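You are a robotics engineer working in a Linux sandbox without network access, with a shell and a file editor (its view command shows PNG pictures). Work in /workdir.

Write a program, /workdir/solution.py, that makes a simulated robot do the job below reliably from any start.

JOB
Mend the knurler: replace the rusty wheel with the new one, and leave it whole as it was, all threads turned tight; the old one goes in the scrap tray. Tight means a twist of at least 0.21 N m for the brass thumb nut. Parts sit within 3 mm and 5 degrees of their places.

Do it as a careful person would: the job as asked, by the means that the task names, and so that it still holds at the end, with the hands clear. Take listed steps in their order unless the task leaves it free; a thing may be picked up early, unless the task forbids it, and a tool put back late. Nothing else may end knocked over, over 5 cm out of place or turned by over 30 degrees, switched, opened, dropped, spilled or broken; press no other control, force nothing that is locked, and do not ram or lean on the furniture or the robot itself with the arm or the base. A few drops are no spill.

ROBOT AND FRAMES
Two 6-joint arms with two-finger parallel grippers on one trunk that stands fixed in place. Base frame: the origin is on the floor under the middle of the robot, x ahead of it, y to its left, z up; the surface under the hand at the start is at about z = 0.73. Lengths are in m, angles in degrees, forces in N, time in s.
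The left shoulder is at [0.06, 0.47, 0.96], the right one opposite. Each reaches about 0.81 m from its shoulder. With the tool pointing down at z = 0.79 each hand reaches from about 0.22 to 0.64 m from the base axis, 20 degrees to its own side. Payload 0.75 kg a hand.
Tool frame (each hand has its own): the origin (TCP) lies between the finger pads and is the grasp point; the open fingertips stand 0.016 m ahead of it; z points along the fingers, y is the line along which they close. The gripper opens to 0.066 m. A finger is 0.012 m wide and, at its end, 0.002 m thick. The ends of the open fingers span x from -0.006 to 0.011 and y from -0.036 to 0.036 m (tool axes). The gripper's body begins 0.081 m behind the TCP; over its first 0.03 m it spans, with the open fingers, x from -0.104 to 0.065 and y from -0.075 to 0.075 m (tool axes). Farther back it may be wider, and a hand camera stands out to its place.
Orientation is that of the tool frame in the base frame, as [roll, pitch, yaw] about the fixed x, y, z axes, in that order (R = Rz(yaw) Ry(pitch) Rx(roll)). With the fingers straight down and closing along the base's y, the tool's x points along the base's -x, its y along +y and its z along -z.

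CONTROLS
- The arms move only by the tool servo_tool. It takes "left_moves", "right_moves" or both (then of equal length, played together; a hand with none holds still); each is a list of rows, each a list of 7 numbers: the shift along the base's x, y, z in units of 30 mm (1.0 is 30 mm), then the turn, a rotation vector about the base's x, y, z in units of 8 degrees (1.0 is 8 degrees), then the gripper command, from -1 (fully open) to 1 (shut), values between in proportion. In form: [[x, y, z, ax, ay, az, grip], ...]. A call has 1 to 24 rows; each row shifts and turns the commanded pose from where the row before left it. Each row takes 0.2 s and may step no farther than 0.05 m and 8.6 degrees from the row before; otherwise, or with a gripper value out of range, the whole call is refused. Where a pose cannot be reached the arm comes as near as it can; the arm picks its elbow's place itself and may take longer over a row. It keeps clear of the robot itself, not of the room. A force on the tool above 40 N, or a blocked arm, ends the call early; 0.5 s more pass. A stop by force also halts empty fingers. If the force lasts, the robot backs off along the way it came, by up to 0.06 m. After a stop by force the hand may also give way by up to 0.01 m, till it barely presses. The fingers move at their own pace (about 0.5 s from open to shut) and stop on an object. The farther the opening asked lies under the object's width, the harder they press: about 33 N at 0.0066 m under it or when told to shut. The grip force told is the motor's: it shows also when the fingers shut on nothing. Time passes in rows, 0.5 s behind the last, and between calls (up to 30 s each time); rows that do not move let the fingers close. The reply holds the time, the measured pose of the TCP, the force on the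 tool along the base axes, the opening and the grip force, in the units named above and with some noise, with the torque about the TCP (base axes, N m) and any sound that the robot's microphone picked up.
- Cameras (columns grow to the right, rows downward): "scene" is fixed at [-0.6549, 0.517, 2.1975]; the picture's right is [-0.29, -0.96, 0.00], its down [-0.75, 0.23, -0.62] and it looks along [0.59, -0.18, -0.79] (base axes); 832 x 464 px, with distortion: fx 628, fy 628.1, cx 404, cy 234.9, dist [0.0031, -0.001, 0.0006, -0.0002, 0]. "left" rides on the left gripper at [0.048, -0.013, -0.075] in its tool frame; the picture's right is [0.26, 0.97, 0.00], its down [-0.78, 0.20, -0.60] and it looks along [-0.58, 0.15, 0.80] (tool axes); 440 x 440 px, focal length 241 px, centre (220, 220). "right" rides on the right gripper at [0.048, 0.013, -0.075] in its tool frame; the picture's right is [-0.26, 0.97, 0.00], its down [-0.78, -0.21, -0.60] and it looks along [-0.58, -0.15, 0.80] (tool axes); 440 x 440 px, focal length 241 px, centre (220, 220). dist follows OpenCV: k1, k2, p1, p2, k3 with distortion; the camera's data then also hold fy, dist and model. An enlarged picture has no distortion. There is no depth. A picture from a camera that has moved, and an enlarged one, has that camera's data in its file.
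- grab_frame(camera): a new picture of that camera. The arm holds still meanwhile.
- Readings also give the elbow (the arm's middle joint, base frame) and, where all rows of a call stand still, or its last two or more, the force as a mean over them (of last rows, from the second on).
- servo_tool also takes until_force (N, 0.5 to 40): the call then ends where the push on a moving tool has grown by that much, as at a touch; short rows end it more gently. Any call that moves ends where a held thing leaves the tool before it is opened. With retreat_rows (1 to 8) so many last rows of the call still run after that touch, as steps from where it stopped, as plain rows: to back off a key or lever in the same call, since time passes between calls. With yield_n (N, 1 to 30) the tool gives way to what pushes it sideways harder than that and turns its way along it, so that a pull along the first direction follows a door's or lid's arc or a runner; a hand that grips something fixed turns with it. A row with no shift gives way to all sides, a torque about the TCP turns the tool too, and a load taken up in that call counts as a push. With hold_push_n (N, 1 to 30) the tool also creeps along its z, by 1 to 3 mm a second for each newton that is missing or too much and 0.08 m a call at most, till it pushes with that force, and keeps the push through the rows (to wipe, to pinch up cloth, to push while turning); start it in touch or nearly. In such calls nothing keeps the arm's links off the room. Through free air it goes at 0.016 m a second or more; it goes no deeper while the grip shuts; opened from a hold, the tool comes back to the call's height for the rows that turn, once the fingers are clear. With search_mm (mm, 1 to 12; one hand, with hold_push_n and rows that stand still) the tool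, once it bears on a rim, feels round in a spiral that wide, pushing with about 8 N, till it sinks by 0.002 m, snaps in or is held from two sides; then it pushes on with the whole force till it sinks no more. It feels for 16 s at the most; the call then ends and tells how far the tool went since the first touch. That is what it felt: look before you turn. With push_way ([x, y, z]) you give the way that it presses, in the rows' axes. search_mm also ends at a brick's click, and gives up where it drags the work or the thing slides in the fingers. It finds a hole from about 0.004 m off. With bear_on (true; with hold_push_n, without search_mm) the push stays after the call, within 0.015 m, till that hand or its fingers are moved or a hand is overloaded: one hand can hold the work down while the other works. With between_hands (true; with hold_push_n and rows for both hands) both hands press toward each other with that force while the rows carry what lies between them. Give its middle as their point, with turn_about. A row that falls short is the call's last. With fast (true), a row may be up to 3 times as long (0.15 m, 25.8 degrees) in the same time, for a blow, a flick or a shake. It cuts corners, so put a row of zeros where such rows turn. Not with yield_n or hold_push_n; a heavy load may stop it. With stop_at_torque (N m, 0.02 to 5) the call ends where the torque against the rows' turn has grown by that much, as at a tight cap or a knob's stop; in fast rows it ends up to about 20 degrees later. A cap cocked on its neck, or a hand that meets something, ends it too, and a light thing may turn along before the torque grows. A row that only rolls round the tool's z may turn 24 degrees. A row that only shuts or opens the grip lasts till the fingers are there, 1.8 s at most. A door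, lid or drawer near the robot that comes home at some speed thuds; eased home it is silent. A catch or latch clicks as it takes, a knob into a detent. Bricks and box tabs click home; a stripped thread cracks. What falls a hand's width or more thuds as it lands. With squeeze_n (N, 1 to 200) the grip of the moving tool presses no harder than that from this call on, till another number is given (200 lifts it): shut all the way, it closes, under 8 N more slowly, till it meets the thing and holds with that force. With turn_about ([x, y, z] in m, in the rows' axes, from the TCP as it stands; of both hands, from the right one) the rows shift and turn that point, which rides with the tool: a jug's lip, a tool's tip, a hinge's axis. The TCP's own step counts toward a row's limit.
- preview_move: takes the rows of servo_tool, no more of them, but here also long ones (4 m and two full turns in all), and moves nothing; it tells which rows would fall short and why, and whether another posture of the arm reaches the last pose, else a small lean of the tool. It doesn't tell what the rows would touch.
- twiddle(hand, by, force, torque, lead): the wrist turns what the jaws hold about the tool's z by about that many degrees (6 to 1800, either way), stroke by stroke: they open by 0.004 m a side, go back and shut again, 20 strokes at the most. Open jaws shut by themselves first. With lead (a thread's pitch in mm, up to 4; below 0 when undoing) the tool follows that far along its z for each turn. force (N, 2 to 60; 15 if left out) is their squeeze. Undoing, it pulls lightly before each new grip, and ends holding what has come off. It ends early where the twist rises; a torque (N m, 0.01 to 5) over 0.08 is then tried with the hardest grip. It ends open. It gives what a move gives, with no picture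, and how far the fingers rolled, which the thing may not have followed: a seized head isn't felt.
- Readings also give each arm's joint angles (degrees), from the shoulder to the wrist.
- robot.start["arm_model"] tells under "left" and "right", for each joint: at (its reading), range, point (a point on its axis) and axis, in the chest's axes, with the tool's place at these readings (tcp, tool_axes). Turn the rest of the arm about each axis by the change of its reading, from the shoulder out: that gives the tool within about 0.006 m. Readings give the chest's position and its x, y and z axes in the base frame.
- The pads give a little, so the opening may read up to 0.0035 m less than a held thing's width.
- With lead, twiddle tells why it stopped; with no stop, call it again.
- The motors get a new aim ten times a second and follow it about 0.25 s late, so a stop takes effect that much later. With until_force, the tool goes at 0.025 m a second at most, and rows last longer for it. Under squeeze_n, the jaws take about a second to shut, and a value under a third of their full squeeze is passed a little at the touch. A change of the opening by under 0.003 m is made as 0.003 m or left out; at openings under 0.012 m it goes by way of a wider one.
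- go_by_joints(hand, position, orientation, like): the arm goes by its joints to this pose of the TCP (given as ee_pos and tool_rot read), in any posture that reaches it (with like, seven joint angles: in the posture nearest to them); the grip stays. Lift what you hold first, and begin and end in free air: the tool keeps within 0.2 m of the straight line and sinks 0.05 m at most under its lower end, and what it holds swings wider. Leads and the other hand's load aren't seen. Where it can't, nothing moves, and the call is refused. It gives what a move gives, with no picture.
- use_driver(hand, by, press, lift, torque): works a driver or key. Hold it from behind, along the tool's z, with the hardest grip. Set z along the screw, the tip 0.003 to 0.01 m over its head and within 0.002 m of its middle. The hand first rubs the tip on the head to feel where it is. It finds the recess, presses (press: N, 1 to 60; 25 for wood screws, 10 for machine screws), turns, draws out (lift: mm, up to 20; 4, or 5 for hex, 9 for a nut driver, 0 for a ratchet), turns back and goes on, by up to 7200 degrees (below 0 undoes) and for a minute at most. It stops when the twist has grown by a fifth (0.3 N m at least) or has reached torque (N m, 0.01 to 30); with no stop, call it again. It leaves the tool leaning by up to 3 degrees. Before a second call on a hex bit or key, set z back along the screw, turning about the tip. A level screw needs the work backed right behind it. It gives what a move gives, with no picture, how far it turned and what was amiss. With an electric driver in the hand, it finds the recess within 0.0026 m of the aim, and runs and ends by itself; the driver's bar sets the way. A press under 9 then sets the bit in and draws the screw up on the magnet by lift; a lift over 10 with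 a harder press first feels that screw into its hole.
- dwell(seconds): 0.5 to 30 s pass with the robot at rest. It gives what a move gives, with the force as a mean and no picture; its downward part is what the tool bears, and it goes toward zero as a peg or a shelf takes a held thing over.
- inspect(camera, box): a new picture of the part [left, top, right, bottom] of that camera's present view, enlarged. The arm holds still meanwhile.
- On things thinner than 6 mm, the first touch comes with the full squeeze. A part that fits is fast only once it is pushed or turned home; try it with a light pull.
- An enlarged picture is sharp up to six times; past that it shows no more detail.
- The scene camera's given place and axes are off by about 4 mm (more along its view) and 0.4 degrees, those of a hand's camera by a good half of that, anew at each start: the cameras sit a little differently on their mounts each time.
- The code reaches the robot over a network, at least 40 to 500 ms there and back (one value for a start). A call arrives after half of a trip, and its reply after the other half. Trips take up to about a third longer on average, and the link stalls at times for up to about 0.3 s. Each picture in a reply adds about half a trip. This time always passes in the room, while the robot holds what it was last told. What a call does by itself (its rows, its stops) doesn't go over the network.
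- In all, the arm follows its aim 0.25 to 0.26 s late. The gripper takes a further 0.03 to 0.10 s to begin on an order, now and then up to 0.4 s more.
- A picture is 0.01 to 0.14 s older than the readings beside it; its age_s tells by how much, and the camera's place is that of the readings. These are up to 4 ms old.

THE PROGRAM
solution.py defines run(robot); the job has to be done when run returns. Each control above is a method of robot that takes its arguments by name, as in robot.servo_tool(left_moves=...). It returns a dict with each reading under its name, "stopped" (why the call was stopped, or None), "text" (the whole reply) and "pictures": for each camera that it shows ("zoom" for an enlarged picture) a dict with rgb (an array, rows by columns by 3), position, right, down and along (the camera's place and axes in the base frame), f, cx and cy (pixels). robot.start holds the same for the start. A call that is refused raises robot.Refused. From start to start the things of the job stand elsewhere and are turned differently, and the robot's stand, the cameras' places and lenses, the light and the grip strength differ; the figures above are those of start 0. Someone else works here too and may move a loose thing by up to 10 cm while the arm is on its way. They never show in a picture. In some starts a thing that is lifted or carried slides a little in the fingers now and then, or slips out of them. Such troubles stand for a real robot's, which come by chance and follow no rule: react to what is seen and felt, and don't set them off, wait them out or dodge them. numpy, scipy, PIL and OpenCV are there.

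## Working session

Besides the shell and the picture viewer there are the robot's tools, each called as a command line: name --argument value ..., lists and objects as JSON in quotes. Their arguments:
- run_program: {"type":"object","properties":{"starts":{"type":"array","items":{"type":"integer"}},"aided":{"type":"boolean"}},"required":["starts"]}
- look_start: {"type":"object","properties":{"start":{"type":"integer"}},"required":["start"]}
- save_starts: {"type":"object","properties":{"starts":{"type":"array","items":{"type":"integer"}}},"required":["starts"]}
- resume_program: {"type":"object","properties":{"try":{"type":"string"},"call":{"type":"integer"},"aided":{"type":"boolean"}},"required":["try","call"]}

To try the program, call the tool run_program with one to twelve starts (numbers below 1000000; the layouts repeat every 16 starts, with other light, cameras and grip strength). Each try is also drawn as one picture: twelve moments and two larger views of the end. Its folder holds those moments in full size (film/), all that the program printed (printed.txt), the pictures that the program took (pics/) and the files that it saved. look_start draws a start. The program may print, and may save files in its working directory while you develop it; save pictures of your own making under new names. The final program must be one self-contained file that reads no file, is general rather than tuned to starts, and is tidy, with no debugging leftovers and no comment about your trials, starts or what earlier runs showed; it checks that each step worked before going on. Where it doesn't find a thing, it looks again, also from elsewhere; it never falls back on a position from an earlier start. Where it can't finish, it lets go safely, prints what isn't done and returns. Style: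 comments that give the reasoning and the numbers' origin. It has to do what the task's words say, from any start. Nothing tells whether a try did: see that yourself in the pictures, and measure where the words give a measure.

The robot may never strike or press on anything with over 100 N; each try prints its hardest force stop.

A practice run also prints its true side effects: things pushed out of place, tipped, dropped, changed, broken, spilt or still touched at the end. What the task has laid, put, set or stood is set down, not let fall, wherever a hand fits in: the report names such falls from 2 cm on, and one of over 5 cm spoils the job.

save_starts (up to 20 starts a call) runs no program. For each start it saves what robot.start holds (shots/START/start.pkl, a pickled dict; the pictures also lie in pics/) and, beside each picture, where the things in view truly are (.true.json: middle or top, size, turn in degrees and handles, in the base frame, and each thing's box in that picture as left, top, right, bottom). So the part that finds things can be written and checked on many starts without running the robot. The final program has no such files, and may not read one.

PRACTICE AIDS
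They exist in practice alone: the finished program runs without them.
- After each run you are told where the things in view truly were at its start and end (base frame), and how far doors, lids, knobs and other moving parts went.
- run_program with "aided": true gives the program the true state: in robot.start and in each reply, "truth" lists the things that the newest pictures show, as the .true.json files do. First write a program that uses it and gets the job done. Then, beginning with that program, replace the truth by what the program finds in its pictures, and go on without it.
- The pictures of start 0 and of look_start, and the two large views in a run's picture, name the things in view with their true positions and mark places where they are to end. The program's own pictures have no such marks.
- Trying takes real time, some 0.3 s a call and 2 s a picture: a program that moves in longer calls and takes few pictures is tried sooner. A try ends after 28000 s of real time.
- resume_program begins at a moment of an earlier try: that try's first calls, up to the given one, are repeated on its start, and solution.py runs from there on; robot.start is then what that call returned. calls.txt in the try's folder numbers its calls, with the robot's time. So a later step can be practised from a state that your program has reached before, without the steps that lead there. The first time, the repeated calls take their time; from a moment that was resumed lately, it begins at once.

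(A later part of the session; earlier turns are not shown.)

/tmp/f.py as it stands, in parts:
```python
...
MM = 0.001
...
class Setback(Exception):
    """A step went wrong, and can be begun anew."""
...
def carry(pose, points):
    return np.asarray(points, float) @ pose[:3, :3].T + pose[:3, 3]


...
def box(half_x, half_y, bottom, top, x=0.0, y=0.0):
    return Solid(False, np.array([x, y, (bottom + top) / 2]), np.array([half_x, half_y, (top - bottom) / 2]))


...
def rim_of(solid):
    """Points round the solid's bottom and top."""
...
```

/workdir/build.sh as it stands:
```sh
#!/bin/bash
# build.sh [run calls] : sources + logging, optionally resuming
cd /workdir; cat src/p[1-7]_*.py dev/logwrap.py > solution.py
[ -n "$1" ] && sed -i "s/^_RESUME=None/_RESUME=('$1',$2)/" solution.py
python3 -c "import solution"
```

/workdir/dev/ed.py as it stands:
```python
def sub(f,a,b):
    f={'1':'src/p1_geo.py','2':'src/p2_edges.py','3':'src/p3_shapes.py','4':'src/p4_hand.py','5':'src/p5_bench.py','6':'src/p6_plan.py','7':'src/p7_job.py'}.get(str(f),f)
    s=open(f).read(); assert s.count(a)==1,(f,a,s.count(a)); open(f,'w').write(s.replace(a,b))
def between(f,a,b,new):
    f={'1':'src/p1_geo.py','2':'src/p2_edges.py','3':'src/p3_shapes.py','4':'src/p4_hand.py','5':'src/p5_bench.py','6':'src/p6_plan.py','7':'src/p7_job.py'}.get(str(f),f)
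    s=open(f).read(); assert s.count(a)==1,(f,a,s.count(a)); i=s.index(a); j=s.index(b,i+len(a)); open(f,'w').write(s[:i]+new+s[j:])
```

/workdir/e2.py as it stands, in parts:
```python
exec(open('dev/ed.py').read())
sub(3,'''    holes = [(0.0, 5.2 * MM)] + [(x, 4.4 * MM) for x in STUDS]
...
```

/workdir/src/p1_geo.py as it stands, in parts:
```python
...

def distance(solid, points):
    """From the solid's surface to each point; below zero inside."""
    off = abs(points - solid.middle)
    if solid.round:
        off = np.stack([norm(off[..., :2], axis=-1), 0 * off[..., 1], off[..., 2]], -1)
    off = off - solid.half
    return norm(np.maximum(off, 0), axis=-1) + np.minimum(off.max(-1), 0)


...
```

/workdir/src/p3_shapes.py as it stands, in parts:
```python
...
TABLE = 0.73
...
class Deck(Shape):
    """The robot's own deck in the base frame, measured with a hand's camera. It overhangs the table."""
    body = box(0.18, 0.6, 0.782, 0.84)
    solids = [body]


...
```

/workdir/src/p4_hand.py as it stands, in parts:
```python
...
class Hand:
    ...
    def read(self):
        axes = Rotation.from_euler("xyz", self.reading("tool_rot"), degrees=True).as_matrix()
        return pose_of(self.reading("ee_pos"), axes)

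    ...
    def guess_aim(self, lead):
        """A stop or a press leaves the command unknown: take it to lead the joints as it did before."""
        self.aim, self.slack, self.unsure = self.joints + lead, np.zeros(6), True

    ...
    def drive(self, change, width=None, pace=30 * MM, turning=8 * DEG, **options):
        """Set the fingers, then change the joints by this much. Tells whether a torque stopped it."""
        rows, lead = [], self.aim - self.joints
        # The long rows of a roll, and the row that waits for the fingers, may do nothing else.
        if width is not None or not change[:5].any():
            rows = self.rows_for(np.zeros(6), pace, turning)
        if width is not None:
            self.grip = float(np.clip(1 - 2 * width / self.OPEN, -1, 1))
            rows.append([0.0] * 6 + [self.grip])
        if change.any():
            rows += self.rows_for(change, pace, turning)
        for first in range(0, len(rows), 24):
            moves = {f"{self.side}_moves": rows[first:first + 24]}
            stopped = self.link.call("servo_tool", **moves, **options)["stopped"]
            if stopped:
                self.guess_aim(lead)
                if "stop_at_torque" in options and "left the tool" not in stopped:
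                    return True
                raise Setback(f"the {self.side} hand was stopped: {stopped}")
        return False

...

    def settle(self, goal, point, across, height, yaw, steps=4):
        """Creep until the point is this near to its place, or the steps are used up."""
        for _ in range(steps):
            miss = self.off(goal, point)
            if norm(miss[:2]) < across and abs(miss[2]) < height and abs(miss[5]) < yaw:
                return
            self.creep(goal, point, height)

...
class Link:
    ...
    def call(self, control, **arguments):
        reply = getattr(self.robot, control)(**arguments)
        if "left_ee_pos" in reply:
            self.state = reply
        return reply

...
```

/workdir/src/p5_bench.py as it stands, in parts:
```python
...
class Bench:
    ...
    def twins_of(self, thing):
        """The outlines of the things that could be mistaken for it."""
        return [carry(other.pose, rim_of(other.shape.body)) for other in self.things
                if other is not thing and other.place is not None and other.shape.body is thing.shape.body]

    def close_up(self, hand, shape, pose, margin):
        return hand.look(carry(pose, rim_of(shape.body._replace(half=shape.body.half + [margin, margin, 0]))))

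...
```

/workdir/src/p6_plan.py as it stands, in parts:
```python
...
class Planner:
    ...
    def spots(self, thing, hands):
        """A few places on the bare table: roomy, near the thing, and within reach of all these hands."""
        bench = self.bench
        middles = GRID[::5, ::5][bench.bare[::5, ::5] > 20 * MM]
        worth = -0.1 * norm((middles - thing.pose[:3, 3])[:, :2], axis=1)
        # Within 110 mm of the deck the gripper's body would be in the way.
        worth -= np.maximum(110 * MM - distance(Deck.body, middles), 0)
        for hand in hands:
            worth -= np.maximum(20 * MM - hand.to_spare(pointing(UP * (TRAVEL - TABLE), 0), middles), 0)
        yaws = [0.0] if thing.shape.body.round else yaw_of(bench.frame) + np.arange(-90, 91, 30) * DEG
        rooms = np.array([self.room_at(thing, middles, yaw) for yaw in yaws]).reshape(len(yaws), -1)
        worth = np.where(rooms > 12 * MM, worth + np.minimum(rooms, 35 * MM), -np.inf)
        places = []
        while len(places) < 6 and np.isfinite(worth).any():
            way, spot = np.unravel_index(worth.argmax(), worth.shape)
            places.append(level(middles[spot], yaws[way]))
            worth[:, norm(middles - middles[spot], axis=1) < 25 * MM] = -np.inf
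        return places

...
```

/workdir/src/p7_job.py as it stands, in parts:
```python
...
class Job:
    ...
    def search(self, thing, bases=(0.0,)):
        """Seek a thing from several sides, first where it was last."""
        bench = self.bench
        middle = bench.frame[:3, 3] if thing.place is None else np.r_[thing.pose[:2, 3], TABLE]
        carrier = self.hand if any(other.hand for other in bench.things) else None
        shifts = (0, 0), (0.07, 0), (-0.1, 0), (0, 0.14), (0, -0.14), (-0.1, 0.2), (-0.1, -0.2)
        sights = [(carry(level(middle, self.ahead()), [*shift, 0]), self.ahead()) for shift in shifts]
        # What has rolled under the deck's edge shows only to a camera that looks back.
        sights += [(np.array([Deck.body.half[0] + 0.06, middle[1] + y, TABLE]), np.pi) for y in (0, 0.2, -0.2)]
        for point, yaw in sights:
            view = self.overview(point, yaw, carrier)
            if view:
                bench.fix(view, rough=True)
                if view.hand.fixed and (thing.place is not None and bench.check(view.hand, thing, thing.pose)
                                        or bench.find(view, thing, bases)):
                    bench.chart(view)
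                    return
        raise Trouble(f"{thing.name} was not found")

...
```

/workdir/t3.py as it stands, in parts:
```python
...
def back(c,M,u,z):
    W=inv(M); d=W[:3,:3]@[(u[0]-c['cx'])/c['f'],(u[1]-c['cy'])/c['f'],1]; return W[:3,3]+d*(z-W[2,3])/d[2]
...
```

```bash
cd /workdir; cat > /tmp/e.py <<'EOF'
exec(open('dev/ed.py').read())
sub(3,'''    """The robot's own deck in the base frame, measured with a hand's camera. It overhangs the table."""
    body = box(0.18, 0.6, 0.782, 0.84)''','''    """The robot's own deck in the base frame, measured with a hand's camera. It overhangs the table,
    but the arm keeps out from under it."""
    body = box(0.18, 0.6, TABLE, 0.84)''')
sub(7,"# What has rolled under the deck's edge shows only to a camera that looks back.","# What has rolled up to the deck shows best to a camera that looks back.")
sub(6,"# Within 110 mm of the deck","# Within 100 mm of the deck")
sub(6,"110 * MM - distance","100 * MM - distance")
sub(4,'''            stopped = self.link.call("servo_tool", **moves, **options)["stopped"]
            if stopped:
                self.guess_aim(lead)
                if "stop_at_torque" in options and "left the tool" not in stopped:
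                    return True
                raise Setback(f"the {self.side} hand was stopped: {stopped}")
''','''            reply = self.link.call("servo_tool", **moves, **options)
            stopped = reply["stopped"]
            if stopped or "out of reach" in reply["text"]:
                self.guess_aim(lead)
                if stopped and "torque" not in stopped:
                    raise Setback(f"the {self.side} hand was stopped: {stopped}")
                return bool(stopped)
''')
sub(4,'''"""A stop or a press leaves the command unknown:''','''"""A stop, a shortfall or a press leaves the command unknown:''')
sub(4,'yaw, steps=4)','yaw, steps=6)')
sub(1,'''def distance(solid, points):''','''def widened(solid, margin):
    return solid._replace(half=solid.half + [margin, margin, 0])


def distance(solid, points):''')
sub(5,'''        """The outlines of the things that could be mistaken for it."""
        return [carry(other.pose, rim_of(other.shape.body)) for other in self.things''','''        """The outlines of the things that could be mistaken for it, with room for a hand's error."""
        return [carry(other.pose, rim_of(widened(other.shape.body, 6 * MM))) for other in self.things''')
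sub(5,'rim_of(shape.body._replace(half=shape.body.half + [margin, margin, 0]))','rim_of(widened(shape.body, margin))')
EOF
python3 /tmp/e.py; sed -n 1,201p src/p2_edges.py; cat t46.py | head -40
```

```text
# ---------------------------------------------------------------- pictures and edges

class View:
    """A picture with its camera's pose, and the pixels that the fingers cover."""

    def __init__(self, picture, gains=1.0):
        self.rgb = cv2.GaussianBlur((picture["rgb"] * gains).astype(np.float32), (0, 0), 0.7)
        self.focal = picture["f"]
        self.centre = np.array([picture["cx"], picture["cy"]])
        self.size = np.array(self.rgb.shape[1::-1])
        axes = np.column_stack([picture["right"], picture["down"], picture["along"]])
        self.pose = pose_of(picture["position"], square_up(axes))
        self.covered = np.zeros(self.rgb.shape[:2], np.uint8)

    def placed(self, pose):
        other = copy.copy(self)
        other.pose = pose
        return other

    def without(self, hulls):
        """The same view, with these convex sets of points covered as well."""
        other = copy.copy(self)
        other.covered = self.covered.copy()
        for hull in hulls:
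            if carry(inverse(self.pose), hull)[:, 2].min() > 0:
                outline = cv2.convexHull(np.clip(self.pixels(hull), -9999, 9999).astype(np.int32))
                cv2.fillConvexPoly(other.covered, outline, 1)
        return other

    def pixels(self, points):
        seen = carry(inverse(self.pose), points)
        return seen[..., :2] / np.maximum(seen[..., 2:], 1e-4) * self.focal + self.centre

    def shows(self, pixels, border=4):
        inside = ((pixels > border) & (pixels < self.size - border)).all(-1)
        index = np.clip(pixels, 0, self.size - 1).astype(int)
        return inside & (self.covered[index[..., 1], index[..., 0]] == 0)

    def colours(self, pixels):
        # Pixel middles lie at halves in the camera's figures, at whole numbers in OpenCV's.
        at = (pixels - 0.5).astype(np.float32)
        return cv2.remap(self.rgb, at[..., 0], at[..., 1], cv2.INTER_LINEAR,
                         borderMode=cv2.BORDER_REPLICATE)


Tone = namedtuple("Tone", "red blue light")


def tone(rgb):
    """Log ratios of red and blue to green, which light and shade leave alone, and log brightness."""
    logs = np.log(rgb + 6)
    return Tone(logs[..., 0] - logs[..., 1], logs[..., 2] - logs[..., 1], logs.mean(-1))


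# Each camera is balanced so that the table shows in this tone.
WOOD = Tone(0.22, -0.19, 4.45)


def against_wood(view, pixels):
    return Tone(*(value - usual for value, usual in zip(tone(view.colours(pixels)), WOOD)))


def over(value, limit, soft=0.04):
    """A soft 'value > limit', from 0 to 1."""
    return 0.5 + 0.5 * np.tanh((value - limit) / (2 * soft))


# How well the tones just inside (a) and outside (b) an edge suit its kind.
EDGE_KINDS = {
    "green": lambda a, b: over(-a.red, 0.02) * over(b.red - a.red, 0.12),
    "yellow": lambda a, b: over(-a.blue, 0.35) * over(b.blue - a.blue, 0.22),
    "yellow top": lambda a, b: over(-a.blue, 0.35) * over(a.light - b.light, 0.15),
    "brass": lambda a, b: over(-a.blue, 0.15) * over(b.blue - a.blue, 0.09),
    "red": lambda a, b: over(a.red, 0.3) * over(a.red - b.red, 0.15),
    "washer": lambda a, b: over(a.light - b.light, 0.2) * over(-b.red, 0.05),
    "bright": lambda a, b: over(a.light - b.light, 0.15),
    "dark": lambda a, b: over(b.light - a.light, 0.2),
    "any": lambda a, b: over(abs(a.light - b.light) + abs(a.blue - b.blue), 0.15),
}

# Points on an edge, its direction there, the way out of the face that it bounds, and its weight.
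Edge = namedtuple("Edge", "kind points along out weight")
Fit = namedtuple("Fit", "pose share count sigma")


def line_edge(kind, start, end, out, weight=1.0, step=1.5 * MM):
    start, end = np.array(start, float), np.array(end, float)
    count = max(2, int(norm(end - start) / step))
    points = start + ((np.arange(count) + 0.5) / count)[:, None] * (end - start)
    return Edge(kind, points, np.tile(unit(end - start), (count, 1)), np.tile(out, (count, 1)), weight)


def ring_edge(kind, middle, radius, weight=1.0):
    count = 12 * max(2, int(radius / (3 * MM)))
    angle = (np.arange(count) + 0.5) * 2 * np.pi / count
    out = np.column_stack([np.cos(angle), np.sin(angle), 0 * angle])
    return Edge(kind, middle + radius * out, np.cross(UP, out), out, weight)


def visible_edges(view, shape, pose, blockers):
    """Per edge of the shape: the edge, and its visible points with their pixels and normals."""
    eye = view.pose[:3, 3]
    edges = shape.edges(carry(inverse(pose), eye))
    points = carry(pose, np.vstack([edge.points for edge in edges]))
    free = view.shows(view.pixels(points))
    # An edge is tested from 2 mm nearer to the eye, so that its own solid does not hide it.
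    points += 2 * MM * unit(eye - points)
    for other, place in [(shape, pose), *blockers]:
        back = inverse(place)
        for solid in other.solids:
            free &= ~hides(solid, carry(back, points), carry(back, eye))
    for edge, shown in zip(edges, np.split(free, np.cumsum([len(edge.points) for edge in edges]))):
        if shown.any():
            pixels, ahead, outside = (view.pixels(carry(pose, (edge.points + 1e-4 * step)[shown]))
                                      for step in (0, edge.along, edge.out))
            normals = unit(ahead - pixels)[:, ::-1] * [-1, 1]
            normals *= np.sign(((outside - pixels) * normals).sum(1))[:, None]
            yield edge, edge.points[shown], pixels, normals


def seek_edges(view, kind, pixels, normals, reach):
    """How far along each normal (pixels) the best edge of this kind lies, and whether there is one."""
    steps = np.arange(-np.ceil(reach) - 3, np.ceil(reach) + 3.1, 0.5)
    line = pixels[:, None] + steps[None, :, None] * normals[:, None]
    side = (normals[:, ::-1] * [-1, 1])[:, None]
    profile = sum(view.colours(line + k * side) for k in (-1, 0, 1)) / 3
    steps = steps[6:-6]
    slope = norm(profile[:, 7:-5] - profile[:, 5:-7], axis=-1)
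    peak = np.zeros(slope.shape, bool)
    peak[:, 1:-1] = (slope[:, 1:-1] >= slope[:, :-2]) & (slope[:, 1:-1] > slope[:, 2:])
    suits = EDGE_KINDS[kind](tone(profile[:, 2:-10]), tone(profile[:, 10:-2]))
    score = peak * suits * slope / (slope + 10) * np.exp(-0.8 * (steps / reach) ** 2)
    rows, best = np.arange(len(pixels)), np.clip(score.argmax(1), 1, len(steps) - 2)
    before, at, after = (slope[rows, best + k] for k in (-1, 0, 1))
    fraction = np.clip((before - after) / (2 * (before - 2 * at + after) - 1e-9), -0.5, 0.5)
    return steps[best] + 0.5 * fraction, score[rows, best] > 0.15


def slide(view, shape, pose, reach, blockers=()):
    """The pose shifted across the line of sight, by up to reach (m), to where its edges suit best."""
    depth = carry(inverse(view.pose), pose[:3, 3])[2]
    span = reach / depth * view.focal
    step = max(1.0, span / 25)
    shifts = np.stack(np.meshgrid(*[np.arange(-span, span + step, step)] * 2), -1)
    straddle = max(2.0, 1.3 * MM / depth * view.focal, step)
    score, middle = np.zeros(shifts.shape[:2]), []
    for edge, points, pixels, normals in visible_edges(view, shape, pose, blockers):
        middle.append(points)
        at = pixels[::3, None] + shifts.reshape(1, -1, 2)
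        across = straddle * normals[::3, None]
        suits = EDGE_KINDS[edge.kind](tone(view.colours(at - across)), tone(view.colours(at + across)))
        score += (suits * view.shows(at)).sum(0).reshape(score.shape)
    if not middle:
        return pose
    score = cv2.GaussianBlur(score, (0, 0), 1.0) * (1 - 0.1 * (norm(shifts, axis=-1) / span) ** 2)
    shift = shifts[np.unravel_index(score.argmax(), score.shape)]
    depth = carry(inverse(view.pose) @ pose, np.vstack(middle).mean(0))[2]
    return pose_of(view.pose[:3, :2] @ shift * depth / view.focal) @ pose


def fit(views, shape, guess, sigma, start=None, pivot=None, blockers=(), reach=4 * MM):
    """The shape's pose from its edges in the views. guess and sigma are what was known before
    (turns about pivot); the search begins at start, reach wide, and narrows."""
    pivot = guess[:3, 3] if pivot is None else pivot
    pose = guess if start is None else start
    reaches = [reach * 0.6 ** k for k in range(9) if reach * 0.6 ** k > 0.7 * MM] + [0.6 * MM] * 2
    for width in reaches:
        found, sought = [], np.zeros(2)
        for view in views:
            for edge, points, pixels, normals in visible_edges(view, shape, pose, blockers):
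                scale = view.focal / carry(inverse(view.pose) @ pose, points)[:, 2].mean()
                wide = max(2.0, width * scale)
                offsets, good = seek_edges(view, edge.kind, pixels, normals, wide)
                # Long straight edges also fit a shape that has slid along them, so the edges that
                # face along the shape and those that face across it are counted apart.
                facing = (normals @ (view.pixels(carry(pose, points[0] + np.eye(3)[:2] * MM)) - pixels[0]).T) ** 2
                facing /= facing.sum(1, keepdims=True)
                sought += facing.sum(0)
                # An edge is placed to 0.3 px, and a shape is only so true.
                noise = np.hypot(0.3, shape.true_to * scale) / np.sqrt(edge.weight)
                found.append((view, points[good], (pixels + offsets[:, None] * normals)[good],
                              normals[good], facing[good], noise, max(1.5 * noise, wide / 4)))
        for _ in range(4):
            moved = gap(pose @ inverse(guess) @ pose_of(pivot), pose_of(pivot))
            centre = pivot + moved[:3]
            normal, pull, count = np.diag(sigma ** -2.0), moved / sigma ** 2, np.zeros(2)
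            for view, points, targets, normals, facing, noise, outlier in found:
                points = carry(pose, points)
                seen = carry(inverse(view.pose), points)
                miss = ((view.pixels(points) - targets) * normals).sum(1)
                slope = np.column_stack([normals, -(normals * seen[:, :2]).sum(1) / seen[:, 2]])
                slope = (slope * view.focal / seen[:, 2:]) @ view.pose[:3, :3].T
                rows = np.hstack([slope, np.cross(points - centre, slope)])
                # Neighbours on an edge share their errors, so ten count as one.
                weights = 0.1 / noise ** 2 / (1 + (miss / outlier) ** 2)
                normal, pull = normal + rows.T @ (weights[:, None] * rows), pull + rows.T @ (weights * miss)
                count += facing[abs(miss) < 2.5 * noise].sum(0)
            pose = nudged(pose, -np.linalg.solve(normal, pull), centre)
    return Fit(pose, (count / (sought + 3)).min(), count.sum(), np.sqrt(np.diag(inverse(normal))))

exec(open('t44.py').read().split("if __name__")[0])
QUIET[0]=True; S=[0]
def note(*a): S[0]=a[3]
for name,v,b,th,guess,doubt,good,centre in allcases(sys.argv[1].split(',') if sys.argv[1]!='-' else (),len(sys.argv)>2):
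    if th is b.tray: continue
    b.close_up=lambda *a:v; bl=b.all_but(th); dd=spread(8,4,.7,6) if doubt is None else doubt
    one=[fit([v],s,guess,dd,slide(v,s,guess,15*MM,bl),None,bl,3*MM).share for s in th.forms]
    new=b.check(None,th,guess,dd)
    ref=centre if centre is not None else carry(guess,UP*th.shape.height/2)
    print(name.replace('_start',':'),th.name[-6:],good,new,'C' if doubt is not None else '-',' '.join('%.2f'%f for f in one),*((type(th.shape).__name__,"%.2f"%S[0],'t%.0f'%(tilt_of(th.pose)/DEG),np.round((carry(th.pose,UP*th.shape.height/2)-ref)/MM).astype(int)) if new else ()),flush=True)
```

```bash
cd /workdir; cat > src/p0_doc.py <<'EOF'
"""Mend the knurler: take off its two thumb nuts and the bridge, lay the rusty wheel in the scrap
tray, put the new wheel on the axle, put the bridge back and turn the nuts tight.

The hands are read some millimetres and degrees off, more than the parts' holes allow. So before each
fine step a hand's camera fits the edges of the fixed knurler, which gives that hand's error there.
Each step is checked by sight or touch, and begun anew if a part has slipped or has been moved.
"""
EOF
sed -i 's/p\[1-7\]_/p[0-7]_/' build.sh; ./build.sh; rm -rf old/src_040; cp -r src old/src_040; python3 -m pyflakes solution.py 2>&1 | head
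```

```text
python3.13: No module named pyflakes
```

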